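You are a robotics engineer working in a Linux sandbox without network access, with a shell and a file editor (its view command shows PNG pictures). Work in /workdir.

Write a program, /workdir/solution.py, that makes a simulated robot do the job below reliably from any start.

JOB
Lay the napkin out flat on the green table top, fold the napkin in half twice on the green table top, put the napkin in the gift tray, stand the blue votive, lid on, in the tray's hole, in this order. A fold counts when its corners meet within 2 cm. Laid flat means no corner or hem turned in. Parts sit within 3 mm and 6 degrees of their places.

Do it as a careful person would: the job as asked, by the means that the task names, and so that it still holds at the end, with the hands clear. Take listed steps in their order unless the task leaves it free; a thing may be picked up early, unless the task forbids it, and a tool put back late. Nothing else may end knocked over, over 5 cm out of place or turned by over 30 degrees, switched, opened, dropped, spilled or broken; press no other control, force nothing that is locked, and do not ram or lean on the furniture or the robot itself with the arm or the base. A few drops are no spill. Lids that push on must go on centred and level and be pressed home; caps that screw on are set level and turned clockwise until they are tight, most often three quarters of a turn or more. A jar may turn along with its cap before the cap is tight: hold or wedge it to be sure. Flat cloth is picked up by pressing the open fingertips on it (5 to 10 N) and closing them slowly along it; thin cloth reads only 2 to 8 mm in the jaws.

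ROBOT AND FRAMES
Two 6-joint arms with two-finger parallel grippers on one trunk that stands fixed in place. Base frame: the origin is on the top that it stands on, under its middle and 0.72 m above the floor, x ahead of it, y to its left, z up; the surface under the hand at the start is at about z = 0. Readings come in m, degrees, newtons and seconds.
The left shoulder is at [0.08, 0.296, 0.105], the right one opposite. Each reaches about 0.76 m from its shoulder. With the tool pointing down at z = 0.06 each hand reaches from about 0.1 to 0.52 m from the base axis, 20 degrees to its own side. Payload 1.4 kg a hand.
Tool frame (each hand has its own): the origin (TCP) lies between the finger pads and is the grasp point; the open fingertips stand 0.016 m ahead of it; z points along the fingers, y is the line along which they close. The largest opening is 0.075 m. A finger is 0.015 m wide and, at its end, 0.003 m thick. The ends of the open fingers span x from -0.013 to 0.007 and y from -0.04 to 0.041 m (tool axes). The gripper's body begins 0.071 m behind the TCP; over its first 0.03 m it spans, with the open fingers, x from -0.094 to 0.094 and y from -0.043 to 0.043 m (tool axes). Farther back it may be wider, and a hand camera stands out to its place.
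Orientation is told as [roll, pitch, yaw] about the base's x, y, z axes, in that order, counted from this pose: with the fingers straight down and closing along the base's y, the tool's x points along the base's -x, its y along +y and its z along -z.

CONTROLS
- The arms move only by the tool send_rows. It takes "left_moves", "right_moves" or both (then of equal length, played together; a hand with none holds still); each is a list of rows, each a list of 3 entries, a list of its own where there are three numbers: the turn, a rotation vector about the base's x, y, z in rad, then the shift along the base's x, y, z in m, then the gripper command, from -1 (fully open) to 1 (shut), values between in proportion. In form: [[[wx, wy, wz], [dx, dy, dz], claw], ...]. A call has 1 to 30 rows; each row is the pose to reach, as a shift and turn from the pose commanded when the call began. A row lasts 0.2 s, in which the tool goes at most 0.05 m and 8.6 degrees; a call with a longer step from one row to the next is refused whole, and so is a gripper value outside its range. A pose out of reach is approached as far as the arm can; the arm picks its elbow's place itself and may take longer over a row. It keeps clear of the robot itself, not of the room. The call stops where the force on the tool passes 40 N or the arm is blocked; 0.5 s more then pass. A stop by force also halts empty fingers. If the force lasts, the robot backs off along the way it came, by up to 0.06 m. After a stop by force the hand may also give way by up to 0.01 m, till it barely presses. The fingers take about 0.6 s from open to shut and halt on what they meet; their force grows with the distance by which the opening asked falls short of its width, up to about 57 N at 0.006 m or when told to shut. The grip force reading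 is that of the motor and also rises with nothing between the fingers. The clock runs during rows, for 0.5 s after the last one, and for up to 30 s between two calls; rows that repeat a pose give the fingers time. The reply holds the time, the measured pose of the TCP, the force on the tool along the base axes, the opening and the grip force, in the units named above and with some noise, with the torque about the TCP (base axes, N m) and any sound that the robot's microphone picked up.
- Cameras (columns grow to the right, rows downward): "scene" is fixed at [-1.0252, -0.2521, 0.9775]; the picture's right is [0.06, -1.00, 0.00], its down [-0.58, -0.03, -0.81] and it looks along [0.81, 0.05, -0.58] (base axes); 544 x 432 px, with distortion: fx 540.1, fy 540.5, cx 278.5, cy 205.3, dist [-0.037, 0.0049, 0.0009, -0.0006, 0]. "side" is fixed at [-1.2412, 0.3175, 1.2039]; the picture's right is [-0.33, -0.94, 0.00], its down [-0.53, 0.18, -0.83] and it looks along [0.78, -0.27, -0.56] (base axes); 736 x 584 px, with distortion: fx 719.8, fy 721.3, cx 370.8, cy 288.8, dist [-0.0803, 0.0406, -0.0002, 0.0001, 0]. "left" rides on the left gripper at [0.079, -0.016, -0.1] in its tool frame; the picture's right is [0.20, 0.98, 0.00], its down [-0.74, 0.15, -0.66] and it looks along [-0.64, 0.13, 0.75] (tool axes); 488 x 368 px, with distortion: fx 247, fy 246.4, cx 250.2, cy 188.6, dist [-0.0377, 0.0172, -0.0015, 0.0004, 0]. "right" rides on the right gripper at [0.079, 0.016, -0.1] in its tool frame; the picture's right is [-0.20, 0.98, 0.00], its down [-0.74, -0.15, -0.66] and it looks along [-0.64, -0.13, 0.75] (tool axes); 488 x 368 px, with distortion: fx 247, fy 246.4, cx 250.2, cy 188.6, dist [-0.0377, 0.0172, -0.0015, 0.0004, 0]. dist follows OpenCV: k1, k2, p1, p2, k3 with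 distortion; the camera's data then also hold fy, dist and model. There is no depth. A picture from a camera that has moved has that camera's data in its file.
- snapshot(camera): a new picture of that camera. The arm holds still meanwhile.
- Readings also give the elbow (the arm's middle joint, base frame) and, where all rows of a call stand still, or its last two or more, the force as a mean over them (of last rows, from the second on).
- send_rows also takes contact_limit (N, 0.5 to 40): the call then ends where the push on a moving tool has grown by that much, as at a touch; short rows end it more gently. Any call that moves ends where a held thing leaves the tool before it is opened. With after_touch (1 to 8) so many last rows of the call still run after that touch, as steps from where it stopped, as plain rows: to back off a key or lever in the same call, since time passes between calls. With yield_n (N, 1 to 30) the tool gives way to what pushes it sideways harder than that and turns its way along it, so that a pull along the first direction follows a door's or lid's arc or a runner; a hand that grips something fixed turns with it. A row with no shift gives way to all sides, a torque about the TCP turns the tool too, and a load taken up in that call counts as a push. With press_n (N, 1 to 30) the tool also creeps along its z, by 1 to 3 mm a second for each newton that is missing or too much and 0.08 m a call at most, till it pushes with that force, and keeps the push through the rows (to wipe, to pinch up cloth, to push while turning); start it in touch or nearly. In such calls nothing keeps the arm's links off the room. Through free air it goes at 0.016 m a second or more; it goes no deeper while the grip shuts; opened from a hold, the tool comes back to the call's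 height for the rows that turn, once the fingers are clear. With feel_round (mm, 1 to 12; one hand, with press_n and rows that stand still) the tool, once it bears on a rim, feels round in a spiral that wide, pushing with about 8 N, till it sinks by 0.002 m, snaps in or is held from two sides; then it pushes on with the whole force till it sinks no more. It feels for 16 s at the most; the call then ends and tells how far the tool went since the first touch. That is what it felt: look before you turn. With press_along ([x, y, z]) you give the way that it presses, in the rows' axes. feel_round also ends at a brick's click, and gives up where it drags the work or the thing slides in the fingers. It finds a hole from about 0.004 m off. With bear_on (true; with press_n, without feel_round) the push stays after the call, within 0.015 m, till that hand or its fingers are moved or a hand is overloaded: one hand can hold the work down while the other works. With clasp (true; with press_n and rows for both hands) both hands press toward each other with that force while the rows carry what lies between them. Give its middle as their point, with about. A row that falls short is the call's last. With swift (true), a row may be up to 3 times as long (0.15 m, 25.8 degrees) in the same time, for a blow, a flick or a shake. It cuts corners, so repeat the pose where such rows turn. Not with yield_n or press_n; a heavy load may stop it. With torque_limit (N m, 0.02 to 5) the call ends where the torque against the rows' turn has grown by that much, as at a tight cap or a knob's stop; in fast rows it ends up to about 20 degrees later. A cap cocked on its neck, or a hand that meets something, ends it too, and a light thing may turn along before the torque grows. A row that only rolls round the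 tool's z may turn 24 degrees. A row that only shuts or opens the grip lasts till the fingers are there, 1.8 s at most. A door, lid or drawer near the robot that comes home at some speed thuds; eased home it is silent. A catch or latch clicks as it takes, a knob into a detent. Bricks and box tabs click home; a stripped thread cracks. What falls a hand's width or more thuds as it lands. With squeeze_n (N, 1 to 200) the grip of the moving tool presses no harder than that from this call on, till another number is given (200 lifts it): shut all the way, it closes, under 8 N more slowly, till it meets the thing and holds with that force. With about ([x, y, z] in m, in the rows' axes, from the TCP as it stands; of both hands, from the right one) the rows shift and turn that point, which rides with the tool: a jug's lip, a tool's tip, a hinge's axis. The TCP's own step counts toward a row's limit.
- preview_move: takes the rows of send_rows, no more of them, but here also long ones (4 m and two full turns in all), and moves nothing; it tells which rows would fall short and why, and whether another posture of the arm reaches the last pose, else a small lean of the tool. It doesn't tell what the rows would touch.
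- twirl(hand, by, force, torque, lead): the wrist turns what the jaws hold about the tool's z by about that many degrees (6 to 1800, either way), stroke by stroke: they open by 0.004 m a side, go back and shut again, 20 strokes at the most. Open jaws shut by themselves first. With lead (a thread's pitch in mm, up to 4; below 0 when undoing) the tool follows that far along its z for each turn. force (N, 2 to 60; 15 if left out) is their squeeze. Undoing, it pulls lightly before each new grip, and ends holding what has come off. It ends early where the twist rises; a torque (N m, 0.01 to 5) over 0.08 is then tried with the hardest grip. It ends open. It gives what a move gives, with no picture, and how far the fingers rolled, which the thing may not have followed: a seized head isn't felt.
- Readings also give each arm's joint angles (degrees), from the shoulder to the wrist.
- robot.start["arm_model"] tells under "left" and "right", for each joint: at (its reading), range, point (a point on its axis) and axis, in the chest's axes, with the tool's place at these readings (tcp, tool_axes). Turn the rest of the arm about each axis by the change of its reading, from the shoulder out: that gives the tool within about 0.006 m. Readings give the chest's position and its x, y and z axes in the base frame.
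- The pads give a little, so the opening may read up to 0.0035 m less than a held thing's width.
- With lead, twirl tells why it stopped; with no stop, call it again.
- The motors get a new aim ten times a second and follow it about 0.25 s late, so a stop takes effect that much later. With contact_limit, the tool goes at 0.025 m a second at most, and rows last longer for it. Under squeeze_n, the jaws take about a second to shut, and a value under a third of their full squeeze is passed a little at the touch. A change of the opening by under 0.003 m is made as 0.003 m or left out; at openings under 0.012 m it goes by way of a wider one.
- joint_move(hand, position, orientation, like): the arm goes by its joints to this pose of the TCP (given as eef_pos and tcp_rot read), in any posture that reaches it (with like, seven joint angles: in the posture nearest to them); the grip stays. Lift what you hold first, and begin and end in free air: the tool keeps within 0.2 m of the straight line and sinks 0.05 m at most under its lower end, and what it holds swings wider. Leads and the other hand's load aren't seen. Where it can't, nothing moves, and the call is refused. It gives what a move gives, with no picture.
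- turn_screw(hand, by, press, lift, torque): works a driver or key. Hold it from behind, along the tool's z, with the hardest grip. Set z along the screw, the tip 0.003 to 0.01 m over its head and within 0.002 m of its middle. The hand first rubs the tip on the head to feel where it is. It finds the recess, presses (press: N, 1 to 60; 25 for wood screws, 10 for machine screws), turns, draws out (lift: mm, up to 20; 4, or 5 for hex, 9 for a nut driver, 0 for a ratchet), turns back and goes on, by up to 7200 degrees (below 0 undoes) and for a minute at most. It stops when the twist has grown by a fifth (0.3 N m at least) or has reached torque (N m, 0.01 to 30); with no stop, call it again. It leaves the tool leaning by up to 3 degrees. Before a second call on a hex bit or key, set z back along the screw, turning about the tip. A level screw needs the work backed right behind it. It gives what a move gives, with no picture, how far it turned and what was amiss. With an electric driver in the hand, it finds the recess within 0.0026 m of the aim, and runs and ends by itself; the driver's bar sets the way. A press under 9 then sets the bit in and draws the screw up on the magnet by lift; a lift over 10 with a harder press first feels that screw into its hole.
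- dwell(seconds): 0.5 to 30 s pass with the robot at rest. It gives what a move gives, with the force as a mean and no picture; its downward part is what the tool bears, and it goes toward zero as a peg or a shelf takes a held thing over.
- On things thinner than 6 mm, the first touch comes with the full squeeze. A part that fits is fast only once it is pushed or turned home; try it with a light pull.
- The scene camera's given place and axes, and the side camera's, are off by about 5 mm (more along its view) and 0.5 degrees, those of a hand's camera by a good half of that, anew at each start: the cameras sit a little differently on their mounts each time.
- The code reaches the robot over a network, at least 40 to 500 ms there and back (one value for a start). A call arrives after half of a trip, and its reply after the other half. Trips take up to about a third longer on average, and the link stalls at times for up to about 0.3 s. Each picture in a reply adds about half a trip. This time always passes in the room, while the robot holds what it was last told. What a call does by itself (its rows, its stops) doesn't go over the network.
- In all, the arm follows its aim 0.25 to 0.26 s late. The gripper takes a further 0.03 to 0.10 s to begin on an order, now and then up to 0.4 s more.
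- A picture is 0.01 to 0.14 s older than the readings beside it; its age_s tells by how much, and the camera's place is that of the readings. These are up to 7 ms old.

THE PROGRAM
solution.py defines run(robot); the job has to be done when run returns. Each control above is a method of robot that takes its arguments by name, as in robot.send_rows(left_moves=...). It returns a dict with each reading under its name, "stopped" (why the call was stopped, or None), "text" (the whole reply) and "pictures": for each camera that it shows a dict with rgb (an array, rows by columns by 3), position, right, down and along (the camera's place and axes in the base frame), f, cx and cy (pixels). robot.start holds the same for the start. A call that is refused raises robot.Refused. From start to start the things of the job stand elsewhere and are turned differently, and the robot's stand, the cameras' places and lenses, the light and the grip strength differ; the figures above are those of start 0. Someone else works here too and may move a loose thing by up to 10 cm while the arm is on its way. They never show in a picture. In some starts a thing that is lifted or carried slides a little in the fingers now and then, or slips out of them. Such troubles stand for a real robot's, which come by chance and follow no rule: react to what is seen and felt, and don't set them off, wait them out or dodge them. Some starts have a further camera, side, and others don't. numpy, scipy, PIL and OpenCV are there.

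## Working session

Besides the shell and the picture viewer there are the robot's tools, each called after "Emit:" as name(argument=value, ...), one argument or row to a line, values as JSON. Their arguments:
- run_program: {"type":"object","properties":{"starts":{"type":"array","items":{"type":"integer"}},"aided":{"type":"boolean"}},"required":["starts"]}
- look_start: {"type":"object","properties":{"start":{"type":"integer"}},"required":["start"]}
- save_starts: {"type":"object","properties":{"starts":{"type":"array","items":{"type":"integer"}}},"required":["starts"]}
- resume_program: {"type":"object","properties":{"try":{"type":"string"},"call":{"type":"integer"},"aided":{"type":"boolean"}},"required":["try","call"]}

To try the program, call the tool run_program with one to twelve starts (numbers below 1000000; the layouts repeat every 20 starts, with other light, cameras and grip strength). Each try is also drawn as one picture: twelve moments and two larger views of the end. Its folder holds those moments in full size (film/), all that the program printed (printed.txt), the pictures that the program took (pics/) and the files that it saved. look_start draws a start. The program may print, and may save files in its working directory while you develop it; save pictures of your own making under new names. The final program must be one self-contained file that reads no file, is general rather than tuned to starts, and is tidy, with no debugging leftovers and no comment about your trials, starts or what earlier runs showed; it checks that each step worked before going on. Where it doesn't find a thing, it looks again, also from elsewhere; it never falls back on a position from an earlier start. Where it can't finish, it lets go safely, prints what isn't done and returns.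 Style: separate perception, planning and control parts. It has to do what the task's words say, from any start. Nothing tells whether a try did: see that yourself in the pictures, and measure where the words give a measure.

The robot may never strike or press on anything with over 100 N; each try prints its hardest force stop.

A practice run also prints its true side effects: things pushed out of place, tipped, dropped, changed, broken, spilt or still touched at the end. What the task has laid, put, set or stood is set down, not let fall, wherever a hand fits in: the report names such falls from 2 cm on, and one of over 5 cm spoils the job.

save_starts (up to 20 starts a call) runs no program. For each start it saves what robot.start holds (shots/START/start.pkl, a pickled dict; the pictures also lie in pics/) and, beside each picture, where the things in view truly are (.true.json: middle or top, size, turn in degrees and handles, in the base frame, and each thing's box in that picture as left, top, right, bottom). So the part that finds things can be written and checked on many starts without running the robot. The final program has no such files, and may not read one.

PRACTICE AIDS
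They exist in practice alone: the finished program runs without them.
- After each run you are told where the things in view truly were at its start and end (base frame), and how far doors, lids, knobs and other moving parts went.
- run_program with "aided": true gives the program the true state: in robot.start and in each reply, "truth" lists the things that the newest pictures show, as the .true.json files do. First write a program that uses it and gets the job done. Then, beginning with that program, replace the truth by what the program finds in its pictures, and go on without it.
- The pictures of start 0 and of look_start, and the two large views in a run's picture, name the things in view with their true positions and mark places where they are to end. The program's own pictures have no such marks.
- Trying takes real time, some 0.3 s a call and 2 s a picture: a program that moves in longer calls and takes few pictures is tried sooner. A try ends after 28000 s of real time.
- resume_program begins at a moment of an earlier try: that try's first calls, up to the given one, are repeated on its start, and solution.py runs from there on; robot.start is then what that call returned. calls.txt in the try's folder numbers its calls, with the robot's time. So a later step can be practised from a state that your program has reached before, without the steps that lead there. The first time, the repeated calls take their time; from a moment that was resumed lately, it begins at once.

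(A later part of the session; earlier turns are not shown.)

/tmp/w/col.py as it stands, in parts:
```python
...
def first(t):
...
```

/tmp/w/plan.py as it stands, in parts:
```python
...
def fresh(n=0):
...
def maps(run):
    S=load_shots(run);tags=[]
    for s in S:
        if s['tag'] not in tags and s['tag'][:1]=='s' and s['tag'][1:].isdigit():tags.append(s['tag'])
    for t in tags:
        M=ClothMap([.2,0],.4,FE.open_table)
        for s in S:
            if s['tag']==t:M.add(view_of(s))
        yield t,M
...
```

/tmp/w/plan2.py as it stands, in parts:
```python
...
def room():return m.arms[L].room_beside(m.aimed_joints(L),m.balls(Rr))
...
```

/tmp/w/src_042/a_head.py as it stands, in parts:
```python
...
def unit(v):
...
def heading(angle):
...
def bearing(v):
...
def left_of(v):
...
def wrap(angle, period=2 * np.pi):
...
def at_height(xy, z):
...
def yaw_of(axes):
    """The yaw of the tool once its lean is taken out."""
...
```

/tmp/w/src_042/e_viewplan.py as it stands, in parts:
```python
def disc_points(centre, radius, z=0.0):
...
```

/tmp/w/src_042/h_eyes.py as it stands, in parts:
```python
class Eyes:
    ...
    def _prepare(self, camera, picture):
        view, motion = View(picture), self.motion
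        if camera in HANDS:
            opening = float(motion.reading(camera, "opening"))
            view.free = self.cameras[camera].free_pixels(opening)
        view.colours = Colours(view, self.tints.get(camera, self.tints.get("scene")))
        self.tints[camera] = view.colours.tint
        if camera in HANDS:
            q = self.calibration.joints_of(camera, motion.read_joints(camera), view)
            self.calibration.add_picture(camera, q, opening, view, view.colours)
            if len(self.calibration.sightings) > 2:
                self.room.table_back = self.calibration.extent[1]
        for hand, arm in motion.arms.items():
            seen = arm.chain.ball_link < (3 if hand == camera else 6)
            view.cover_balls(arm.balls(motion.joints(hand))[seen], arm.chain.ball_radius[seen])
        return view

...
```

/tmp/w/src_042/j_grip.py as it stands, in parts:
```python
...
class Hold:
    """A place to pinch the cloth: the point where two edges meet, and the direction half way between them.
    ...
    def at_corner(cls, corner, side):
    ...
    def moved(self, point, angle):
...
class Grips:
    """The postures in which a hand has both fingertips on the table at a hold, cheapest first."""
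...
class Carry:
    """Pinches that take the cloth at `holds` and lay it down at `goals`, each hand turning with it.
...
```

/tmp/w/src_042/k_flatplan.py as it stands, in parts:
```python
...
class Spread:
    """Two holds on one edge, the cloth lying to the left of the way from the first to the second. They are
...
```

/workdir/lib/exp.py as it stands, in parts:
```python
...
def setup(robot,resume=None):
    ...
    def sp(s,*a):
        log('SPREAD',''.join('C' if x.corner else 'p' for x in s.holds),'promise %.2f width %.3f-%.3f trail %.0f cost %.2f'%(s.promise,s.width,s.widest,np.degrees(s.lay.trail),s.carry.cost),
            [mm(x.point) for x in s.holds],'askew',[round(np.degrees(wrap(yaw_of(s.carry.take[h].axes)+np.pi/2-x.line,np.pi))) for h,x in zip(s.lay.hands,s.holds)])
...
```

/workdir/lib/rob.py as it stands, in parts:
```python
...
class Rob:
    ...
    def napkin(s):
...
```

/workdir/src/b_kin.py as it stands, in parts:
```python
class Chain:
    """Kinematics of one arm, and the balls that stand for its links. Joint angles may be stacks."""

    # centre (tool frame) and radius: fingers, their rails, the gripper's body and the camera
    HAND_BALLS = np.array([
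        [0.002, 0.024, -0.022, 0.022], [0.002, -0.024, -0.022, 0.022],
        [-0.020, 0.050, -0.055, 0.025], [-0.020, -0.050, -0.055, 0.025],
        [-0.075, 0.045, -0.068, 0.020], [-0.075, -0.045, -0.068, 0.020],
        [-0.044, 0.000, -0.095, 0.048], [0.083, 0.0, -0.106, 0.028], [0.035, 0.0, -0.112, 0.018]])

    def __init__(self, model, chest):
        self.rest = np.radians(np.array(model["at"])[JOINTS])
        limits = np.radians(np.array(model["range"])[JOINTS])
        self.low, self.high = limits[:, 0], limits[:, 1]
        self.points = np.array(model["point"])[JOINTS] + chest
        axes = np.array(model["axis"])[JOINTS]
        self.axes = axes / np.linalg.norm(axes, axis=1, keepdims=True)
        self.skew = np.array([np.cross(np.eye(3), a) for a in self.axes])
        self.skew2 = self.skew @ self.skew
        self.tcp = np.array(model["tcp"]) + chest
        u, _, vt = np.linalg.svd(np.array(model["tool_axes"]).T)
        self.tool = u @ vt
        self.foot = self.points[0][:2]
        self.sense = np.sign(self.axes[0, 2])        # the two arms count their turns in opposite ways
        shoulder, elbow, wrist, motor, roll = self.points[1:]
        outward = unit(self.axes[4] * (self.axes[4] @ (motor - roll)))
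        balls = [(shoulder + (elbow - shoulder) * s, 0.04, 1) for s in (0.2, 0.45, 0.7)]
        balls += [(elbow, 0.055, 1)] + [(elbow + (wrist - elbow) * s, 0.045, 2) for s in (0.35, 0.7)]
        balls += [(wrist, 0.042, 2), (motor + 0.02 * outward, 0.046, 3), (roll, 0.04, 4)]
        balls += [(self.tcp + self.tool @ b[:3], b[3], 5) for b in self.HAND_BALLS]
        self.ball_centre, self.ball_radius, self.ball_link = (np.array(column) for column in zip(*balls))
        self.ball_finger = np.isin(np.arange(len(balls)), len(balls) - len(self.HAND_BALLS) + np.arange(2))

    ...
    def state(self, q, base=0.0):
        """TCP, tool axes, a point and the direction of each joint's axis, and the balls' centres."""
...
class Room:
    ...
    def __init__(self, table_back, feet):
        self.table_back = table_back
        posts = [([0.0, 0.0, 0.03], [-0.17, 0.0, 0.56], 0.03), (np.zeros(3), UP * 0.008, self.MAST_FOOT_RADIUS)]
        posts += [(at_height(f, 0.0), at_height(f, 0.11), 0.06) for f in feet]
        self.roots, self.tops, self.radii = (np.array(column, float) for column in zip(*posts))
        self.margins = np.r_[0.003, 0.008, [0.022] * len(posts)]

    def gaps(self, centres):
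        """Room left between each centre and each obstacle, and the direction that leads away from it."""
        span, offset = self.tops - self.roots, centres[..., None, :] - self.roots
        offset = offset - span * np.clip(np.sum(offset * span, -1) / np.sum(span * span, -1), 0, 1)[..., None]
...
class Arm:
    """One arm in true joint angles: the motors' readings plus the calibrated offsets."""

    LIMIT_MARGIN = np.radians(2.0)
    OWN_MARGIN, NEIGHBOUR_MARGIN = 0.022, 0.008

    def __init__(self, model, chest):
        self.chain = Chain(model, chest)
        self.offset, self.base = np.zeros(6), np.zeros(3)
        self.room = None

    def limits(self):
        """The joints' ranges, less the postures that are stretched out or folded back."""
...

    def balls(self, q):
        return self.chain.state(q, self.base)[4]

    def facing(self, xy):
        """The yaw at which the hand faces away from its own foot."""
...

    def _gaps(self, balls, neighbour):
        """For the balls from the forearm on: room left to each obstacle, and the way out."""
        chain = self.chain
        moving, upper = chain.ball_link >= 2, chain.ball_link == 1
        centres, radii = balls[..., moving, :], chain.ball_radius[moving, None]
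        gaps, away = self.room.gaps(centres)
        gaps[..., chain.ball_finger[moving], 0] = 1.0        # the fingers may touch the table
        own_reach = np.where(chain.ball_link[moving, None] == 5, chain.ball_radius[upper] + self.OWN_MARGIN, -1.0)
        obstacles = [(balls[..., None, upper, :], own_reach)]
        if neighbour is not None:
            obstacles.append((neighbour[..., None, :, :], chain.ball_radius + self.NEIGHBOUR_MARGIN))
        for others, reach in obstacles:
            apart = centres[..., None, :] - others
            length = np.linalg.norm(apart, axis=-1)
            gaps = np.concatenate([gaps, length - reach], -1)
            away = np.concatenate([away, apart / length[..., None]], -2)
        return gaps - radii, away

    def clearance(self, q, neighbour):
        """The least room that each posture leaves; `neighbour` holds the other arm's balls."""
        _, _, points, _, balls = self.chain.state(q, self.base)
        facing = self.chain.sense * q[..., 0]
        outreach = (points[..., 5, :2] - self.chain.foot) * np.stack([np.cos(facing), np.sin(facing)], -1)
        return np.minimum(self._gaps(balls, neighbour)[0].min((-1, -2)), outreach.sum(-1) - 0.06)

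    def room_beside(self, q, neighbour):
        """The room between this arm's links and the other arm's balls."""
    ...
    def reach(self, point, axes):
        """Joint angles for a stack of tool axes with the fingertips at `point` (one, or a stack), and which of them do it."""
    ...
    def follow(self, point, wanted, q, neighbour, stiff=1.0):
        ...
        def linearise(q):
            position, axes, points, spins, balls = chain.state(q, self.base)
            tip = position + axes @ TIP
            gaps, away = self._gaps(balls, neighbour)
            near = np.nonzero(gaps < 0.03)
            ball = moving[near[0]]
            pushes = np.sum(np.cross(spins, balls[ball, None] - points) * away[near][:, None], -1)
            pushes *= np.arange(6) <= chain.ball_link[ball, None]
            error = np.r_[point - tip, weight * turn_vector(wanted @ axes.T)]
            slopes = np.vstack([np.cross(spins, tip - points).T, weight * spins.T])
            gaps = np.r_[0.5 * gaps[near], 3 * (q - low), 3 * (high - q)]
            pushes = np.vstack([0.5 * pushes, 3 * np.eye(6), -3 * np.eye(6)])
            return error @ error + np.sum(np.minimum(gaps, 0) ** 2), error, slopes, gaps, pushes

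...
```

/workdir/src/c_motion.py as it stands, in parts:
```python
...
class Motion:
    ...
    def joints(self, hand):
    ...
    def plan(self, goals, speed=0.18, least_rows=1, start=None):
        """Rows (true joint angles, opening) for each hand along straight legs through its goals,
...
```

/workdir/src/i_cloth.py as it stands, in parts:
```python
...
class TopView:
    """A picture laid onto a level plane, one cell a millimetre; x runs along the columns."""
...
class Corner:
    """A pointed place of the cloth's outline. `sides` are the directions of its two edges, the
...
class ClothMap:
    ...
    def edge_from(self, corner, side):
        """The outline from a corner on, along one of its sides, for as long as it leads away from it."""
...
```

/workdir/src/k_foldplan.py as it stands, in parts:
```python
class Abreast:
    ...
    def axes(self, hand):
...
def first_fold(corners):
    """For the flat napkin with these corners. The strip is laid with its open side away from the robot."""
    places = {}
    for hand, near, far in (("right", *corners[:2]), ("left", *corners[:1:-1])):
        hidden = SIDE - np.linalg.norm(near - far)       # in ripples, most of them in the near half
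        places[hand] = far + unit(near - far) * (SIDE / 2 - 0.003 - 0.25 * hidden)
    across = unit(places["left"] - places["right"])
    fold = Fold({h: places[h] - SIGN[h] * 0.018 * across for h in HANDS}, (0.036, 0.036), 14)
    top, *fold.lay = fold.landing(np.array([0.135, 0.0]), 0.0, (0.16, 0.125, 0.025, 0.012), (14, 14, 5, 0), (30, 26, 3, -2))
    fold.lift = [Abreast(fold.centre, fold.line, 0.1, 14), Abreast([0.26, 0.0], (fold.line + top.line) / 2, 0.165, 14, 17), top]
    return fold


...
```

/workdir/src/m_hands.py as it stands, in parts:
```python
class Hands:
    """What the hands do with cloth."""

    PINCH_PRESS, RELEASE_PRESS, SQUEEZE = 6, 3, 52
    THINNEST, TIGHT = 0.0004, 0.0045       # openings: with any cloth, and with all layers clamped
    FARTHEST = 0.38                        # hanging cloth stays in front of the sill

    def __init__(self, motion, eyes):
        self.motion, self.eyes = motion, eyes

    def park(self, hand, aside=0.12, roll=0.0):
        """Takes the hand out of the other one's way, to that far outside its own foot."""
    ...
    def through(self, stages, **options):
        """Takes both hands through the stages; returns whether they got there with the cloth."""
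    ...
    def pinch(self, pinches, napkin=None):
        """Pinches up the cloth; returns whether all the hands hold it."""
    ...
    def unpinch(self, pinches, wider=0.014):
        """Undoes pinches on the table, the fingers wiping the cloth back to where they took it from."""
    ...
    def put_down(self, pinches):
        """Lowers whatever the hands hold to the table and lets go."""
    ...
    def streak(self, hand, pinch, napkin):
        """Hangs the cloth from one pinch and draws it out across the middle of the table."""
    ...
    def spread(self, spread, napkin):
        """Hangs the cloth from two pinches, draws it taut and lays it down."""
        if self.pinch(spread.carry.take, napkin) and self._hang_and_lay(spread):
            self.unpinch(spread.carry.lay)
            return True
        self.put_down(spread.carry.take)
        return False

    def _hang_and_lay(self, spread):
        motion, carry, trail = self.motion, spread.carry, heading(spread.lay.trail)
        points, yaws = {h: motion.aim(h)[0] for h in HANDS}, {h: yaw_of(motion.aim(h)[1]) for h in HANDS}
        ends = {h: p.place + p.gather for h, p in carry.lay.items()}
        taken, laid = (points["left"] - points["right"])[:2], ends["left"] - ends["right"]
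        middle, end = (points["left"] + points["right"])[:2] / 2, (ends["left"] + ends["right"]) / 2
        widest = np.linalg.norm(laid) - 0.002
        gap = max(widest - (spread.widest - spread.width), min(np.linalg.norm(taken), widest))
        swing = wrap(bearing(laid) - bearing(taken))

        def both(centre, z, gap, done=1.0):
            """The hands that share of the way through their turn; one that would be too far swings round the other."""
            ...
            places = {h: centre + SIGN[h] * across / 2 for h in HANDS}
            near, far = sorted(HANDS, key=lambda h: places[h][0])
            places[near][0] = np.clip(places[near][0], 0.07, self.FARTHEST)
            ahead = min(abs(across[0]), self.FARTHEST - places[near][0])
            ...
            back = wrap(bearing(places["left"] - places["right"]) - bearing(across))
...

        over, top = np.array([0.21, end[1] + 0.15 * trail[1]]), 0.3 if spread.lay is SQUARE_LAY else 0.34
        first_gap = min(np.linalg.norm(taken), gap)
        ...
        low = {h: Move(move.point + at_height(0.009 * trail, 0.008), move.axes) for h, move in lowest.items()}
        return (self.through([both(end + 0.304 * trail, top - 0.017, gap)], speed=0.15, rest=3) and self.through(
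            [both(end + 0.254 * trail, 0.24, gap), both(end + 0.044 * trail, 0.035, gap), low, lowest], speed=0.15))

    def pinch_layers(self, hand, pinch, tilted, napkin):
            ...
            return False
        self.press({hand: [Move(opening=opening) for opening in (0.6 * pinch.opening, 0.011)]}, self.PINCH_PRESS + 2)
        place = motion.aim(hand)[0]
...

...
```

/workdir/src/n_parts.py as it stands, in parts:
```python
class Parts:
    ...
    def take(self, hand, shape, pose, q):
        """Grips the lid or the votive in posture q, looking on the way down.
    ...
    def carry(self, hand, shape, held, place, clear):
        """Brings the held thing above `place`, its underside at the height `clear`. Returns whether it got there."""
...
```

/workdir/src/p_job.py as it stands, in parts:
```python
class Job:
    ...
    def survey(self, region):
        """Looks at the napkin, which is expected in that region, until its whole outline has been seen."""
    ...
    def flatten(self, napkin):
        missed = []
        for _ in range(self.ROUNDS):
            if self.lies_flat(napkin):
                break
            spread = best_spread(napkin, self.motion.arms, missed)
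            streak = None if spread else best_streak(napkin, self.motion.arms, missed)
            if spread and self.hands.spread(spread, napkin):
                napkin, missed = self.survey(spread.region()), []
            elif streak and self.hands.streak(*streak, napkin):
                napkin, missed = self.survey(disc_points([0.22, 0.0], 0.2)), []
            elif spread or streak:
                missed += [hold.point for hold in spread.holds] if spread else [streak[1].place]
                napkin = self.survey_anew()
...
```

```bash
cd /workdir; cp -r src /tmp/w/src_054; python - <<'EOF'
import re
p='src/b_kin.py';s=open(p).read()
def rep(a,b):
    global s
    assert s.count(a)==1,a
    s=s.replace(a,b)
rep('''        [-0.020, 0.050, -0.055, 0.025], [-0.020, -0.050, -0.055, 0.025],
        [-0.075, 0.045, -0.068, 0.020], [-0.075, -0.045, -0.068, 0.020],
        [-0.044, 0.000, -0.095, 0.048], [0.083, 0.0, -0.106, 0.028], [0.035, 0.0, -0.112, 0.018]])''',
'''        [-0.022, 0.042, -0.055, 0.027], [-0.022, -0.042, -0.055, 0.027],
        [-0.078, 0.041, -0.064, 0.019], [-0.078, -0.041, -0.064, 0.019],
        [-0.054, 0.000, -0.093, 0.039], [0.080, 0.0, -0.106, 0.027], [0.030, 0.0, -0.115, 0.017]])''')
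rep('''0.04, 1) for s in (0.2, 0.45, 0.7)]''','''0.042, 1) for s in (0.25, 0.45, 0.7)]''')
rep('''(wrist, 0.042, 2), (motor + 0.02 * outward, 0.046, 3), (roll, 0.04, 4)]''','''(wrist, 0.05, 2), (motor + 0.025 * outward, 0.041, 3), (roll, 0.038, 4)]''')
rep('''        posts = [([0.0, 0.0, 0.03], [-0.17, 0.0, 0.56], 0.03), (np.zeros(3), UP * 0.008, self.MAST_FOOT_RADIUS)]
        posts += [(at_height(f, 0.0), at_height(f, 0.11), 0.06) for f in feet]
        self.roots, self.tops, self.radii = (np.array(column, float) for column in zip(*posts))
        self.margins = np.r_[0.003, 0.008, [0.022] * len(posts)]

    def gaps(self, centres):
        """Room left between each centre and each obstacle, and the direction that leads away from it."""
        span, offset = self.tops - self.roots, centres[..., None, :] - self.roots''',
'''        posts = [([0.014, 0.0, 0.03], [-0.19, 0.0, 0.56], 0.03), (np.zeros(3), UP * 0.008, self.MAST_FOOT_RADIUS)]
        posts += [(at_height(f, 0.0), at_height(f, 0.1), 0.06) for f in feet]
        self.roots, self.tops, self.radii = (np.array(column, float) for column in zip(*posts))
        self.margins = np.r_[0.003, 0.008, [0.022] * len(posts)]

    def gaps(self, centres, read_centres):
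        """Room left between each centre and each obstacle, and the direction that leads away from it.
        The robot keeps off its own parts by where its motors read the centres to be."""
        span, offset = self.tops - self.roots, read_centres[..., None, :] - self.roots''')
rep('OWN_MARGIN, NEIGHBOUR_MARGIN = 0.022, 0.008','OWN_MARGIN, NEIGHBOUR_MARGIN = 0.016, 0.012')
rep('''    def balls(self, q):
        return self.chain.state(q, self.base)[4]
''','''    def balls(self, q):
        """The balls' centres as the motors read them."""
        return self.chain.state(q - self.offset)[4]
''')
rep('''    def _gaps(self, balls, neighbour):
        """For the balls from the forearm on: room left to each obstacle, and the way out."""
        chain = self.chain
        moving, upper = chain.ball_link >= 2, chain.ball_link == 1
        centres, radii = balls[..., moving, :], chain.ball_radius[moving, None]
        gaps, away = self.room.gaps(centres)''','''    def _gaps(self, q, true_balls, neighbour):
        """For the balls from the forearm on: room left to each obstacle, and the way out."""
        chain, balls = self.chain, self.balls(q)
        moving, upper = chain.ball_link >= 2, chain.ball_link == 1
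        centres, radii = balls[..., moving, :], chain.ball_radius[moving, None]
        gaps, away = self.room.gaps(true_balls[..., moving, :], centres)''')
rep('self._gaps(balls, neighbour)[0].min((-1, -2))','self._gaps(q, balls, neighbour)[0].min((-1, -2))')
rep('gaps, away = self._gaps(balls, neighbour)','gaps, away = self._gaps(q, balls, neighbour)')
open(p,'w').write(s)
p='src/h_eyes.py';s=open(p).read()
rep('arm.balls(motion.joints(hand))[seen]','arm.chain.state(motion.joints(hand), arm.base)[4][seen]')
open(p,'w').write(s)
EOF
cat src/h_eyes.py; grep -n "roots\|radii\|tops" src/*.py | grep -v b_kin | cut -c1-160; python /tmp/w/plan2.py | cut -c1-200
cat > /tmp/w/chk.py <<'EOF'
import sys;sys.path.insert(0,'/tmp/w')
from col import *
h2=[];h1=[];f1=[]
for j,op,t in D:
    i,why=first(t)
    if len(j)==2 and 'other' in why:h2.append(A['left'].room_beside(j['left'][i],A['right'].balls(j['right'][i])))
    if len(j)==1:
        (h,Q),=j.items();a=A[h];k=min(i,29);g=a._gaps(Q[k],a.balls(Q[k]),None)[0][:,2:].min()
        if 'body' in why:h1.append(g)
        if why=='ok':f1.append(g)
for x in h2,h1,f1:print((1000*np.percentile(x,[2,10,50,90,98,100])).round())
EOF
python /tmp/w/chk.py
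```

```text
class Eyes:
    """Takes pictures and hands them on with true camera poses, colours and the robot masked out."""

    def __init__(self, motion, start):
        self.motion = motion
        self.tints = {}
        self.scene = self._prepare("scene", start["pictures"]["scene"])
        extent = table_extent(self.scene, self.scene.colours)
        self.room = Room(extent[1] - 0.02, [arm.chain.foot for arm in motion.arms.values()])
        self.cameras = {}
        for hand, arm in motion.arms.items():
            arm.room = self.room
            self.cameras[hand] = HandCamera(View(start["pictures"][hand]), *arm.chain.pose(motion.read_joints(hand)))
        self.calibration = Calibration(motion.arms, self.cameras, extent)
        for hand in HANDS:
            self._prepare(hand, start["pictures"][hand])

    def _prepare(self, camera, picture):
        view, motion = View(picture), self.motion
        if camera in HANDS:
            opening = float(motion.reading(camera, "opening"))
            view.free = self.cameras[camera].free_pixels(opening)
        view.colours = Colours(view, self.tints.get(camera, self.tints.get("scene")))
        self.tints[camera] = view.colours.tint
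        if camera in HANDS:
            q = self.calibration.joints_of(camera, motion.read_joints(camera), view)
            self.calibration.add_picture(camera, q, opening, view, view.colours)
            if len(self.calibration.sightings) > 2:
                self.room.table_back = self.calibration.extent[1]
        for hand, arm in motion.arms.items():
            seen = arm.chain.ball_link < (3 if hand == camera else 6)
            view.cover_balls(arm.chain.state(motion.joints(hand), arm.base)[4][seen], arm.chain.ball_radius[seen])
        return view

    def picture(self, camera):
        return self._prepare(camera, self.motion.robot.snapshot(camera=camera)["pictures"][camera])

    def look(self, targets, **wishes):
        """Takes each hand to where it sees its targets well, and returns their views."""
        motion = self.motion
        postures = {h: motion.aimed_joints(h) for h in HANDS}
        for hand, points in targets.items():
            neighbour = motion.arms[OTHER[hand]].balls(postures[OTHER[hand]])
            postures[hand] = best_lookout(motion.arms[hand], self.cameras[hand], points, motion.joints(hand), neighbour, **wishes)
        motion.travel({h: postures[h] for h in targets}, FULL_OPENING)
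        return [self.picture(h) for h in targets]

    def open_table(self, points, eye):
        """Which points lie on the table, and are not hidden from `eye` by the mast or the arms' feet."""
        x, y = points[..., 0], points[..., 1]
        x0, x1, y0, y1 = self.calibration.extent
        free = (x > x0 + 0.005) & (x < x1 - 0.005) & (y > y0 + 0.005) & (y < y1 - 0.005)
        for arm in self.motion.arms.values():
            free &= (np.abs(x - arm.chain.foot[0]) > 0.039) | (np.abs(y - arm.chain.foot[1]) > 0.104)
        for z in (0.0, 0.02, 0.04):
            shadow = eye[:2] * z / (z - eye[2])
            free &= np.hypot(x - shadow[0], y - shadow[1]) > (Room.MAST_FOOT_RADIUS + 0.003) * eye[2] / (eye[2] - z)
        return free
src/d_camera.py:43:    def cover_balls(self, centres, radii):
src/d_camera.py:46:        for centre, radius in zip(centres, radii):
src/j_grip.py:66:        radii, a, b = arms["left"].chain.ball_radius, arms["left"].balls(left.q), arms["right"].balls(right.q)
src/j_grip.py:67:        apart = cdist(a.reshape(-1, 3), b.reshape(-1, 3)).reshape(len(a), len(radii), len(b), len(radii))
src/j_grip.py:68:        room = (apart - radii[:, None, None] - radii).min((1, 3)) - Arm.NEIGHBOUR_MARGIN - 0.02
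FOLD t0 #0
   pinch l t8 #3 [224, 142] lean -14 yaw -90 tip [224, 135, 8] 0.0015 OK
   pinch r t8 #3 [224, -142] lean -14 yaw 90 tip [224, -135, 8] 0.0015 OK
   dev [array([0., 0., 0.]), array([-0.,  0., -0.])] room 0.105
   at l [305, 138, 160] dev 0 r [305, -138, 160] dev 0 room 0.120
   at l [135, 138, 12] dev 0 r [135, -138, 12] dev 6 room 0.012
 fold done True t17 #7
FOLD t21 #10
   layers t39 #16 [261, -2] tip [264, -2, 14] 0.0015 0.1 True
   pinch l t46 #19 [142, 4] lean 0 yaw 177 tip [142, 4, 6] 0.0015 OK
   dev [array([ 0., -0., -0.])] room 0.014
   at l [137, 64, 170] dev 0 r [261, 55, 170] dev 0 room 0.021
   at l [125, -106, 14] dev 0 r [249, -114, 14] dev 1 room 0.020
 fold done True t55 #23
FOLD t57 #26
   pinch l t67 #29 [215, 142] lean -14 yaw -87 tip [216, 135, 8] 0.0015 OK
   pinch r t67 #29 [232, -142] lean -14 yaw 93 tip [232, -134, 8] 0.0015 OK
   dev [array([0., 0., 0.]), array([-0.,  0., -0.])] room 0.105
   at l [305, 138, 160] dev 0 r [305, -138, 160] dev 0 room 0.120
   at l [135, 138, 12] dev 0 r [135, -138, 12] dev 6 room 0.012
 fold done True t75 #33
FOLD t79 #36
   layers t96 #42 [269, 0] tip [272, 0, 14] 0.0015 0.1 True
   pinch l t104 #45 [150, 2] lean 0 yaw 179 tip [150, 2, 6] 0.0015 OK
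   dev [array([-0.3,  0.8,  0.6])] room 0.012
   at l [137, 64, 170] dev 0 r [261, 55, 170] dev 0 room 0.021
   at l [125, -106, 14] dev 0 r [249, -114, 14] dev 1 room 0.020
 fold done True t113 #49
FOLD t115 #52
   pinch l t124 #55 [232, 142] lean -14 yaw -93 tip [232, 134, 8] 0.0015 OK
   pinch r t124 #55 [215, -142] lean -14 yaw 87 tip [216, -135, 8] 0.0015 OK
   dev [array([0., 0., 0.]), array([-0.,  0., -0.])] room 0.105
   at l [305, 138, 160] dev 0 r [305, -138, 160] dev 0 room 0.120
   at l [135, 138, 12] dev 0 r [135, -138, 12] dev 6 room 0.012
 fold done True t133 #59
FOLD t137 #62
   layers t154 #68 [253, -4] tip [255, -4, 14] 0.0015 0.1 True
   pinch l t162 #71 [134, 6] lean 0 yaw 175 tip [134, 6, 6] 0.0015 OK
   dev [array([ 0.1, -1.3, -3.2])] room 0.012
   at l [137, 64, 170] dev 0 r [261, 55, 170] dev 0 room 0.021
   at l [125, -106, 14] dev 0 r [249, -114, 14] dev 1 room 0.020
 fold done True t170 #75

[-10.  -8.  -2.   8.  14.  23.]
[-33. -28. -20. -10.  -1.  10.]
[-33. -30. -23. -18. -15. -15.]
```

```bash
cd /workdir; sed -i 's/\[0.022\] \* len(posts)/[0.016] * len(posts)/' src/b_kin.py; sed -i 's/(14, 14, 5, 0), (30, 26, 3, -2))/(14, 14, 7, 4), (30, 26, 3, -2))/; s/np.array(\[0.135, 0.0\]), 0.0/np.array([0.143, 0.0]), 0.0/' src/k_foldplan.py; cat > /tmp/w/next.py <<'EOF'
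import sys;sys.path.insert(0,'/tmp/w')
from plan import *
J=fresh();A=J.motion.arms
def cc(a,b):
    a,b=np.array(a),np.array(b);u=unit(b-a);n=left_of(u)
    ca,cb=Corner(a,np.array([u,n]),1,0,0,None),Corner(b,np.array([n,-u]),1,0,0,None)
    s=Spread((Hold.at_corner(ca,0),Hold.at_corner(cb,1)),SIDE,SIDE,1,[SQUARE_LAY]);s.plan(A)
    if s.carry is None:return 'none'
    return '%.1f '%s.carry.cost+' '.join('%s lean %3.0f askew %3.0f J6 %4.0f|'%(h[0],np.degrees(np.arcsin(p.axes[2,0])),np.degrees(wrap(yaw_of(p.axes)+np.pi/2-bearing(u),np.pi)),np.degrees(A[h].reach(at_height(p.place,.004),p.axes[None])[0][0,5])) for h,p in s.carry.take.items())
for x,y,tr in [(.064,.156,0),(.064,.12,0),(.064,.08,0),(.064,.04,0),(.07,.12,10),(.075,.1,15),(.075,.07,15),(.075,.03,25),(.08,.1,25),(.09,-.02,38),(.09,.06,38),(.115,-.085,55),(.064,.156,-8)]:
    T=np.array([x,y]);D=T+SIDE*heading(R(tr));print((x,y,tr),cc(D,T),'   mirror',cc(T*[1,-1],D*[1,-1]))
print('near',cc([.064,.156],[.064,-.156]),cc([.05,.156],[.05,-.156]),cc([.04,.18],[.06,-.13]))
EOF
python /tmp/w/next.py
```

```text
(0.064, 0.156, 0) 7.6 l lean -45 askew  60 J6   -0| r lean -31 askew   0 J6   -4|    mirror 7.6 l lean -31 askew  -0 J6   -4| r lean -45 askew -60 J6   -1|
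(0.064, 0.12, 0) 7.2 l lean -45 askew  60 J6    4| r lean -24 askew   0 J6   -4|    mirror 7.2 l lean -24 askew  -0 J6   -4| r lean -45 askew -60 J6    4|
(0.064, 0.08, 0) 6.9 l lean -45 askew  60 J6    9| r lean  -8 askew  15 J6  -19|    mirror 6.9 l lean  -8 askew -15 J6  -19| r lean -45 askew -60 J6    9|
(0.064, 0.04, 0) none    mirror none
(0.07, 0.12, 10) 7.1 l lean -45 askew  60 J6    7| r lean -24 askew -15 J6   -0|    mirror 7.1 l lean -24 askew  15 J6   -0| r lean -45 askew -60 J6    7|
(0.075, 0.1, 15) 5.6 l lean -45 askew  45 J6   -4| r lean  -8 askew  15 J6  -35|    mirror 5.6 l lean  -8 askew -15 J6  -35| r lean -45 askew -45 J6   -4|
(0.075, 0.07, 15) 5.3 l lean -45 askew  45 J6    0| r lean   0 askew   0 J6  -20|    mirror 5.3 l lean   0 askew   0 J6  -20| r lean -45 askew -45 J6    0|
(0.075, 0.03, 25) 3.1 l lean -38 askew  15 J6  -21| r lean   8 askew -15 J6  -15|    mirror 3.1 l lean   8 askew  15 J6  -15| r lean -38 askew -15 J6  -21|
(0.08, 0.1, 25) 3.5 l lean -38 askew  30 J6  -18| r lean  -8 askew -15 J6  -16|    mirror 3.5 l lean  -8 askew  15 J6  -16| r lean -38 askew -30 J6  -18|
(0.09, -0.02, 38) 2.2 l lean -31 askew  15 J6   -7| r lean   8 askew  15 J6  102|    mirror 2.2 l lean   8 askew -15 J6  102| r lean -31 askew -15 J6   -7|
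(0.09, 0.06, 38) 1.9 l lean -31 askew  15 J6  -23| r lean   0 askew   0 J6  -42|    mirror 1.9 l lean   0 askew   0 J6  -42| r lean -31 askew -15 J6  -23|
(0.115, -0.085, 55) 0.7 l lean -16 askew   0 J6   -0| r lean   0 askew   0 J6  -65|    mirror 0.7 l lean   0 askew  -0 J6  -65| r lean -16 askew   0 J6   -0|
(0.064, 0.156, -8) 5.1 l lean  31 askew -15 J6  -55| r lean -45 askew  15 J6  -10|    mirror 5.1 l lean -45 askew -15 J6  -10| r lean  31 askew  15 J6  -55|
near 0.3 l lean   0 askew   0 J6   72| r lean   0 askew   0 J6   72| 0.4 l lean   0 askew   0 J6   76| r lean   0 askew   0 J6   77| 0.6 l lean   0 askew  -0 J6  -67| r lean   0 askew   0 J6   73|
```

```bash
cd /workdir; cat > /tmp/w/next2.py <<'EOF'
import sys;sys.path.insert(0,'/tmp/w')
from plan import *
J=fresh();A=J.motion.arms
def show(h,p,sides,k):
    c=Corner(np.array(p),np.array(sides,float),1,0,0,None);H=Hold.at_corner(c,k);G=Grips(A[h],H);out=[];seen=set()
    for q,ax,i,cost in zip(G.q,G.axes,G.index,G.costs):
        if i not in seen:seen.add(i);out.append('%.1f(y%.0f l%.0f)'%(cost,np.degrees(yaw_of(ax)),np.degrees(np.arcsin(ax[2,0]))))
    print(h,p,*out[:9])
for x in(.376,.36,.34,.32):
    for y in(.156,.08):show(L,[x,y],[[-1,0],[0,-1]],0)
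for y in(.156,.1,.05):show(Rr,[.064,y],[[0,-1],[1,0]],1)
print('far edge');show(L,[.376,.156],[[-1,0],[0,-1]],1)
EOF
python /tmp/w/next2.py
```

```text
left [0.376, 0.156] 4.6(y-0 l-38) 4.8(y-30 l-45) 4.8(y30 l-45) 5.2(y-15 l-45) 5.2(y15 l-45)
left [0.376, 0.08] 4.6(y-0 l-38) 4.8(y-30 l-45) 4.9(y30 l-45) 5.2(y-15 l-45) 5.3(y15 l-45)
left [0.36, 0.156] 1.4(y-105 l31) 1.5(y-120 l24) 2.6(y-135 l31) 3.2(y-45 l-38) 3.4(y45 l-38) 3.5(y-30 l-31) 3.5(y-150 l31) 3.5(y-60 l-45) 3.8(y30 l-38)
left [0.36, 0.08] 1.2(y-105 l24) 1.5(y-120 l24) 2.6(y-135 l31) 2.8(y-60 l-38) 3.2(y-45 l-38) 3.4(y-150 l31) 3.5(y-30 l-31) 3.5(y45 l-38) 3.6(y30 l-31)
left [0.34, 0.156] 0.6(y-105 l16) 0.8(y-120 l8) 1.9(y-135 l16) 2.1(y-60 l-31) 2.3(y60 l-31) 2.5(y-45 l-31) 2.7(y45 l-31) 2.9(y-150 l24) 3.1(y-30 l-31)
left [0.34, 0.08] 0.5(y-105 l8) 0.8(y-120 l8) 1.9(y-60 l-31) 1.9(y-135 l16) 2.2(y60 l-24) 2.2(y-45 l-24) 2.3(y-75 l-38) 2.4(y45 l-24) 2.7(y-30 l-24)
left [0.32, 0.156] 0.2(y-105 l0) 0.4(y-90 l8) 0.7(y-120 l0) 1.2(y-75 l-24) 1.4(y-60 l-24) 1.5(y-135 l8) 1.7(y60 l-24) 2.0(y-45 l-24) 2.2(y45 l-24)
left [0.32, 0.08] 0.2(y-90 l8) 0.2(y-105 l0) 0.7(y-120 l0) 0.7(y-75 l-16) 1.1(y-60 l-16) 1.4(y-135 l8) 1.5(y60 l-16) 1.7(y-45 l-16) 2.0(y45 l-16)
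right [0.064, 0.156] 0.4(y90 l-16) 0.4(y105 l-8) 0.8(y75 l-16) 1.0(y120 l-16) 1.6(y45 l0) 1.7(y135 l-16) 1.9(y30 l0) 2.1(y150 l-8) 2.3(y-30 l0)
right [0.064, 0.1] 0.0(y90 l0) 0.2(y75 l0) 0.2(y105 l0) 0.6(y120 l0) 0.7(y60 l8) 1.6(y135 l8) 1.6(y45 l16) 2.2(y30 l16) 2.4(y-30 l8)
right [0.064, 0.05] 0.8(y75 l16) 1.1(y60 l16) 1.8(y45 l16) 2.6(y30 l24) 3.2(y15 l24) 3.6(y-0 l24) 3.7(y-30 l31) 3.8(y-165 l-24) 3.9(y-15 l31)
far edge
left [0.376, 0.156] 2.1(y-0 l-38) 3.1(y-15 l-45) 3.1(y15 l-45) 3.5(y-30 l-45) 3.6(y30 l-45)
```

```bash
cd /workdir; cat >> /tmp/w/next.py <<'EOF'
print()
for xf in (.37,.36,.35,.34):
  for y,yf in ((.156,.156),(.156,.13),(.12,.12),(.1,.14),(.08,.08)):print(xf,y,yf,cc([xf,yf],[.06,y]))
EOF
python /tmp/w/next.py | tail -20
```

```text
0.37 0.156 0.156 4.8 l lean  31 askew -30 J6  -66| r lean -38 askew   0 J6   -3|
0.37 0.156 0.13 5.0 l lean  31 askew -15 J6  -54| r lean -45 askew  15 J6  -12|
0.37 0.12 0.12 4.0 l lean  31 askew -15 J6  -49| r lean -38 askew   0 J6   -4|
0.37 0.1 0.14 3.9 l lean  31 askew -30 J6  -57| r lean -31 askew   0 J6  -11|
0.37 0.08 0.08 4.3 l lean -45 askew  30 J6  -20| r lean  -8 askew   0 J6   -4|
0.36 0.156 0.156 4.0 l lean  24 askew -30 J6  -68| r lean -38 askew  15 J6  -18|
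0.36 0.156 0.13 4.1 l lean  24 askew -30 J6  -70| r lean -38 askew  15 J6  -13|
0.36 0.12 0.12 3.3 l lean  24 askew -30 J6  -65| r lean -31 askew   0 J6   -4|
0.36 0.1 0.14 3.0 l lean  24 askew -30 J6  -60| r lean -24 askew -15 J6    3|
0.36 0.08 0.08 3.5 l lean -38 askew  30 J6  -20| r lean  -8 askew   0 J6   -4|
0.35 0.156 0.156 3.5 l lean  16 askew -30 J6  -72| r lean -38 askew  15 J6  -18|
0.35 0.156 0.13 3.0 l lean  16 askew -15 J6  -60| r lean -38 askew  15 J6  -13|
0.35 0.12 0.12 2.7 l lean  16 askew -30 J6  -68| r lean -31 askew   0 J6   -4|
0.35 0.1 0.14 2.4 l lean  16 askew -30 J6  -63| r lean -24 askew   0 J6  -12|
0.35 0.08 0.08 3.2 l lean -38 askew  30 J6  -19| r lean  -8 askew   0 J6   -4|
0.34 0.156 0.156 2.6 l lean   8 askew -30 J6  -75| r lean -31 askew   0 J6   -3|
0.34 0.156 0.13 2.3 l lean   8 askew -15 J6  -63| r lean -31 askew  15 J6  -13|
0.34 0.12 0.12 1.9 l lean   8 askew -15 J6  -57| r lean -24 askew   0 J6   -4|
0.34 0.1 0.14 2.0 l lean   8 askew -30 J6  -65| r lean -24 askew   0 J6  -12|
0.34 0.08 0.08 1.8 l lean   8 askew -15 J6  -53| r lean -16 askew -15 J6   11|
```

```bash
cd /workdir; cat > src/k_flatplan.py <<'EOF'
class Lay:
    """A way to lay the cloth down: the held edge runs along y through `point`, with that share of it on the first
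    hold's side, and the rest trails from it away from the robot (`trail` 1) or toward it (-1)."""

    def __init__(self, point, share, trail, worth=1.0):
        self.point, self.share, self.trail, self.worth = np.array(point), share, trail, worth
        self.line, self.hands = -trail * np.pi / 2, HANDS[::trail]

    def places(self, width):
        return [self.point + (s - self.share) * width * heading(self.line) for s in (0, 1)]


NEAR_LAY, FAR_LAY = Lay([0.064, 0.0], 0.5, 1), Lay([0.34, 0.0], 0.5, -1, 0.6)       # between the mast and the sill
CORNER_LAYS = Lay([0.064, 0.125], 0, 1), Lay([0.064, -0.125], 1, 1)       # the side at the held corner stays in reach


class Spread:
    """Two holds on one edge, the cloth lying to the left of the way from the first to the second. They are
    surely `width` apart on the cloth, and at most `widest`. `promise` tells how much spreading them will do."""

    def __init__(self, holds, width, widest, promise, lays):
        self.holds, self.width, self.widest, self.promise, self.lays = holds, width, widest, promise, lays
        self.carry = self.lay = None

    def plan(self, arms):
        """Chooses how to lay the cloth down and how to hold it; returns the worth of that."""
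        line, best = bearing(self.holds[1].point - self.holds[0].point), 0.0
        for lay in self.lays:
            swing = wrap(lay.line - line)
            if abs(swing) < np.radians(115) and lay.worth > best:
                goals = [hold.moved(place, swing + wrap(line + back - hold.line))
                         for hold, place, back in zip(self.holds, lay.places(self.widest), (0.0, np.pi))]
                carry = Carry(arms, dict(zip(lay.hands, self.holds)), dict(zip(lay.hands, goals)))
                worth = lay.worth / (1 + 0.03 * carry.cost)
                if worth > best:
                    best, self.carry, self.lay = worth, carry, lay
        return self.promise * best

    def region(self):
        """Points all over where the cloth will lie."""
        first, second = self.lay.places(min(self.widest, SIDE) + 0.04)
        return np.array([at_height(first + (second - first) * a + [self.lay.trail * SIDE * b, 0.0], 0.0)
                         for a in np.linspace(0, 1, 5) for b in np.linspace(0, 1, 5) if a in (0, 1) or b in (0, 0.5, 1)])


def hold_at_end(napkin, point, line):
    """A hold where the outline comes to an end, be that a corner or not."""
    points = napkin.points[:, :2]
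    return Hold(point, bearing(points[np.linalg.norm(points - point, axis=1) < 0.05].mean(0) - point), line, care=1.0)


def outermost(napkin, direction, line):
    """A hold at the end of the cloth that lies farthest in that direction."""
    return hold_at_end(napkin, napkin.points[np.argmax(napkin.points[:, :2] @ heading(direction)), :2], line)


def corner_spreads(napkin, corners):
    """Spreads by two corners that may be neighbours: they lay the napkin out."""
    for a, b in itertools.permutations(corners, 2):
        apart, line = np.linalg.norm(b.point - a.point), bearing(b.point - a.point)
        holds = Hold.at_corner(a, 0), Hold.at_corner(b, 1)
        askew = max(abs(wrap(holds[0].line - line)), abs(wrap(holds[1].line - line - np.pi)))
        if not 0.22 < apart < SIDE + 0.02 or askew > np.radians(55):
            continue
        off = np.linalg.norm(napkin.edge_from(a, 0) - b.point, axis=1)
        length = max(np.argmin(off) * TopView.CELL, apart) if off.min(initial=1.0) < 0.01 else max(apart, SIDE - 0.03)
        stripes_agree = (a.hemmed_side, b.hemmed_side) == ((0, 1) if a.hem == b.hem else (1, 0))
        promise = (a.score * b.score) ** 0.25 * np.interp(SIDE - length, [0.0, 0.035, 0.09], [1.7, 1.0, 0.6])
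        width = SIDE if stripes_agree and length > SIDE - 0.01 else min(apart, SIDE)
        yield Spread(holds, width, SIDE, promise * (1.0 if stripes_agree else 0.6) / (1 + 0.3 * askew), [NEAR_LAY, FAR_LAY])


def edge_spreads(napkin, corners):
    """Spreads by a corner and the far end of one of its edges: they bare the edge on its other side."""
    for corner, side in itertools.product(corners, (0, 1)):
        edge, sense = napkin.edge_from(corner, side), 1 - 2 * side
        end = max(edge, key=lambda point: point @ heading(bearing(corner.sides[side]) + 0.1 * sense), default=corner.point)
        apart, line = np.linalg.norm(end - corner.point), bearing(end - corner.point)
        bend = sense * wrap(line - bearing(corner.sides[side]))
        if apart > 0.21 and np.radians(-20) < bend < np.radians(36):
            holds = Hold.at_corner(corner, side), hold_at_end(napkin, end, line + np.pi)
            promise = corner.score ** 0.6 * np.interp(apart, [0.21, 0.28], [0.6, 0.9]) * (1 - (bend / np.radians(55)) ** 2)
            yield Spread(holds[::sense], min(apart, SIDE + 0.02), SIDE + 0.02, promise, [CORNER_LAYS[side], FAR_LAY])


def blind_spreads(napkin):
    """Spreads by the two ends of a heap: a corner then hangs lowest, and comes to lie open toward the robot."""
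    for line in np.radians([90, 70, 110, 50, 130, 30, 150]):
        holds = outermost(napkin, line + np.pi, line), outermost(napkin, line, line + np.pi)
        apart = np.linalg.norm(holds[1].point - holds[0].point)
        if apart > 0.19:
            promise = (0.4 + 0.5 * min(apart, SIDE)) * np.interp(napkin.area / SIDE ** 2, [0.4, 0.7], [1.0, 0.5])
            yield Spread(holds, min(apart, SIDE), SIDE + 0.06, promise, [FAR_LAY])


def best_spread(napkin, arms, tried):
    """The most promising spread that the arms can make, or None. The pairs of points in `tried` have been of little use."""
    heaped = napkin.area < 0.31 * SIDE ** 2
    corners = [c for c in napkin.corners() if c.score > (0.9 if heaped else 0.15)][:6]
    spreads = [*corner_spreads(napkin, corners), *edge_spreads(napkin, corners), *blind_spreads(napkin)]
    for spread in spreads:
        points = [hold.point for hold in spread.holds]
        spread.promise *= 0.6 ** sum(cdist(points, pair).min(1).max() < 0.05 for pair in tried)
    best, best_worth = None, 0.08
    for spread in sorted(spreads, key=lambda s: -s.promise):
        if spread.promise > best_worth:
            worth = spread.plan(arms)
            if worth > best_worth:
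                best, best_worth = spread, worth
    return best


def best_streak(napkin, arms, tried):
    """The hand and the pinch for picking the cloth up by one end, or None."""
    options = []
    for direction, (hand, arm) in itertools.product(YAWS[::3], arms.items()):
        hold = outermost(napkin, direction, direction + np.pi)
        grips = Grips(arm, hold)
        if len(grips.q):
            stale = sum(cdist([hold.point], pair).min() < 0.05 for pair in tried)
            outlying = np.linalg.norm(hold.point - napkin.points[:, :2].mean(0))
            options.append((0.2 * grips.costs[0] + stale - 5 * outlying, hand, hold.pinch(grips.axes[0])))
    return min(options, key=lambda option: option[0])[1:] if options else None
EOF
python - <<'EOF'
def edit(p,*pairs):
    s=open(p).read()
    for a,b in pairs:
        assert s.count(a)==1,a
        s=s.replace(a,b)
    open(p,'w').write(s)
import inspect;open('/workdir/lib/ed.py','w').write('''def edit(p,*pairs):
    p='/workdir/'+p;s=open(p).read()
    for a,b in pairs:
        assert s.count(a)==1,(s.count(a),a)
        s=s.replace(a,b)
    open(p,'w').write(s)
''')
edit('src/m_hands.py',
('''        if self.pinch(spread.carry.take, napkin) and self._hang_and_lay(spread):
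            self.unpinch(spread.carry.lay)
            return True
        self.put_down(spread.carry.take)
        return False
''','''        if self.pinch(spread.carry.take, napkin) and self._hang_and_lay(spread):
            self.unpinch(spread.carry.lay)
            return True
        self.put_down(spread.carry.take)
        return False
'''),
('motion, carry, trail = self.motion, spread.carry, heading(spread.lay.trail)','motion, carry, trail = self.motion, spread.carry, np.array([spread.lay.trail, 0.0])'),
('''over, top = np.array([0.21, end[1] + 0.15 * trail[1]]), 0.3 if spread.lay is SQUARE_LAY else 0.34''','''whole = spread.width == spread.widest == SIDE        # else a corner may hang lower than a side is long
        over, top = np.array([0.21, end[1]]), 0.3 if whole else 0.335'''),
('''        return (self.through([both(end + 0.304 * trail, top - 0.017, gap)], speed=0.15, rest=3) and self.through(
            [both(end + 0.254 * trail, 0.24, gap), both(end + 0.044 * trail, 0.035, gap), low, lowest], speed=0.15))''',
'''        start, touched = (0.283, 0.25) if whole else (0.305, 0.272)
        return (self.through([both(end + 0.27 * trail, top, gap), both(end + 0.304 * trail, start, gap)], speed=0.15, least_rows=3, rest=3)
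                and self.through([both(end + 0.25 * trail, touched, gap), both(end + 0.044 * trail, 0.035, gap), low, lowest], speed=0.17))'''),
('PINCH_PRESS, RELEASE_PRESS, SQUEEZE = 6, 3, 52','PINCH_PRESS, RELEASE_PRESS, SQUEEZE = 7, 3, 52'),
('self.PINCH_PRESS + 2)','self.PINCH_PRESS + 1)'))
edit('src/p_job.py',
('''        missed = []
''','''        tried = []
'''),
('best_spread(napkin, self.motion.arms, missed)','best_spread(napkin, self.motion.arms, tried)'),
('best_streak(napkin, self.motion.arms, missed)','best_streak(napkin, self.motion.arms, tried)'),
('napkin, missed = self.survey(spread.region()), []','napkin, tried = self.survey(spread.region()), [spread.lay.places(min(spread.widest, SIDE))]'),
('napkin, missed = self.survey(disc_points([0.22, 0.0], 0.2)), []','napkin, tried = self.survey(disc_points([0.22, 0.0], 0.2)), []'),
('missed += [hold.point for hold in spread.holds] if spread else [streak[1].place]','tried.append([hold.point for hold in spread.holds] if spread else [streak[1].place])'))
edit('lib/exp.py',("s.widest,np.degrees(s.lay.trail),s.carry.cost)","s.widest,s.lay.trail,s.carry.cost)"))
EOF
sed -i "s/            if s\['tag'\]==t:M.add/            if s['tag']==t and s['cam']!='scene':M.add/" /tmp/w/plan.py
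(python /tmp/w/plan.py 054_start106 054_start107 054_start111 | grep -v "stretch" | cut -c1-170)
```

```text
== 054_start106 s0 area 0.25 plan 1.1s
SPREAD pp promise 0.53 width 0.259-0.372 trail -1 cost 2.89 [[145, -161], [122, 97]] askew [0, -15]
== 054_start106 s1 area 0.48 plan 0.1s
SPREAD Cp promise 0.73 width 0.309-0.332 trail 1 cost 3.46 [[184, 88], [366, -161]] askew [0, 15]
== 054_start106 s2 area 0.55 plan 0.1s
SPREAD pC promise 0.59 width 0.306-0.332 trail 1 cost 3.46 [[360, 108], [104, -58]] askew [0, 15]
== 054_start106 s3 area 0.62 plan 0.2s
SPREAD Cp promise 0.80 width 0.303-0.332 trail 1 cost 0.36 [[244, 150], [151, -138]] askew [0, 15]
== 054_start106 s4 area 0.54 plan 0.1s
SPREAD pC promise 0.65 width 0.278-0.332 trail 1 cost 1.43 [[324, 84], [113, -97]] askew [-15, 0]
== 054_start106 s5 area 0.54 plan 0.4s
SPREAD CC promise 0.54 width 0.293-0.312 trail 1 cost 0.33 [[127, 92], [274, -161]] askew [0, 0]
== 054_start106 s6 area 0.58 plan 0.2s
SPREAD CC promise 1.08 width 0.312-0.312 trail 1 cost 0.39 [[121, 99], [263, -164]] askew [0, 0]
== 054_start106 s7 area 0.92 plan 0.2s
SPREAD CC promise 1.28 width 0.312-0.312 trail 1 cost 4.38 [[367, 126], [59, 157]] askew [-15, 0]
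== 054_start106 s8 area 0.52 plan 0.4s
SPREAD CC promise 1.22 width 0.312-0.312 trail 1 cost 0.34 [[130, 157], [98, -153]] askew [0, 0]
== 054_start106 s9 area 0.27 plan 1.1s
SPREAD pp promise 0.52 width 0.231-0.372 trail -1 cost 3.79 [[273, -133], [116, 36]] askew [-15, 0]
== 054_start106 s10 area 0.27 plan 0.7s
SPREAD pp promise 0.51 width 0.226-0.372 trail -1 cost 3.47 [[164, -293], [304, -116]] askew [-15, 0]
== 054_start107 s0 area 0.25 plan 1.2s
SPREAD pp promise 0.53 width 0.268-0.372 trail -1 cost 2.72 [[177, -176], [267, 76]] askew [0, 0]
== 054_start107 s1 area 0.52 plan 0.2s
SPREAD CC promise 1.10 width 0.312-0.312 trail 1 cost 3.38 [[171, 83], [366, -157]] askew [0, -15]
== 054_start107 s2 area 0.83 plan 0.2s
SPREAD CC promise 1.24 width 0.312-0.312 trail 1 cost 4.71 [[363, 52], [74, 154]] askew [-15, 15]
== 054_start107 s3 area 0.83 plan 0.2s
SPREAD CC promise 1.26 width 0.312-0.312 trail 1 cost 4.53 [[366, 52], [74, 155]] askew [0, 15]
== 054_start107 s4 area 0.48 plan 0.2s
SPREAD pC promise 0.84 width 0.273-0.332 trail 1 cost 0.94 [[282, 143], [252, -128]] askew [-30, 0]
== 054_start107 s5 area 0.35 plan 0.2s
SPREAD Cp promise 0.74 width 0.260-0.332 trail 1 cost 1.55 [[300, 251], [138, 47]] askew [0, 15]
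== 054_start107 s6 area 0.39 plan 0.5s
SPREAD CC promise 0.73 width 0.294-0.312 trail 1 cost 0.40 [[41, 141], [65, -152]] askew [0, 0]
== 054_start107 s7 area 0.32 plan 0.4s
SPREAD CC promise 0.60 width 0.250-0.312 trail 1 cost 3.57 [[156, -46], [363, -187]] askew [0, -15]
== 054_start111 s0 area 0.25 plan 1.2s
SPREAD pp promise 0.53 width 0.254-0.372 trail -1 cost 2.96 [[233, -198], [183, 51]] askew [0, 0]
== 054_start111 s1 area 0.30 plan 0.6s
SPREAD pp promise 0.55 width 0.292-0.372 trail -1 cost 5.83 [[345, -139], [361, 153]] askew [0, 0]
== 054_start111 s2 area 0.49 plan 0.2s
SPREAD pC promise 0.79 width 0.272-0.332 trail 1 cost 2.01 [[323, 196], [119, 16]] askew [0, 15]
== 054_start111 s3 area 0.48 plan 0.2s
SPREAD Cp promise 0.83 width 0.301-0.332 trail 1 cost 3.76 [[119, 15], [362, -163]] askew [-15, 60]
== 054_start111 s4 area 0.52 plan 0.2s
SPREAD CC promise 0.71 width 0.264-0.312 trail 1 cost 1.39 [[321, 124], [126, -55]] askew [0, 0]
== 054_start111 s5 area 0.52 plan 0.1s
SPREAD pC promise 0.81 width 0.265-0.332 trail 1 cost 1.55 [[322, 123], [131, -61]] askew [-15, 15]
== 054_start111 s6 area 0.58 plan 0.3s
SPREAD CC promise 0.92 width 0.270-0.312 trail 1 cost 0.80 [[116, 74], [298, -124]] askew [0, 0]
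== 054_start111 s7 area 0.92 plan 0.2s
SPREAD CC promise 1.29 width 0.312-0.312 trail 1 cost 0.48 [[66, 149], [44, -156]] askew [0, 0]
== 054_start111 s8 area 0.50 plan 0.2s
SPREAD Cp promise 0.50 width 0.310-0.332 trail 1 cost 0.65 [[106, 147], [136, -161]] askew [0, 15]
== 054_start111 s9 area 0.47 plan 0.4s
SPREAD Cp promise 0.74 width 0.316-0.332 trail 1 cost 0.56 [[127, 161], [147, -155]] askew [0, 15]
```

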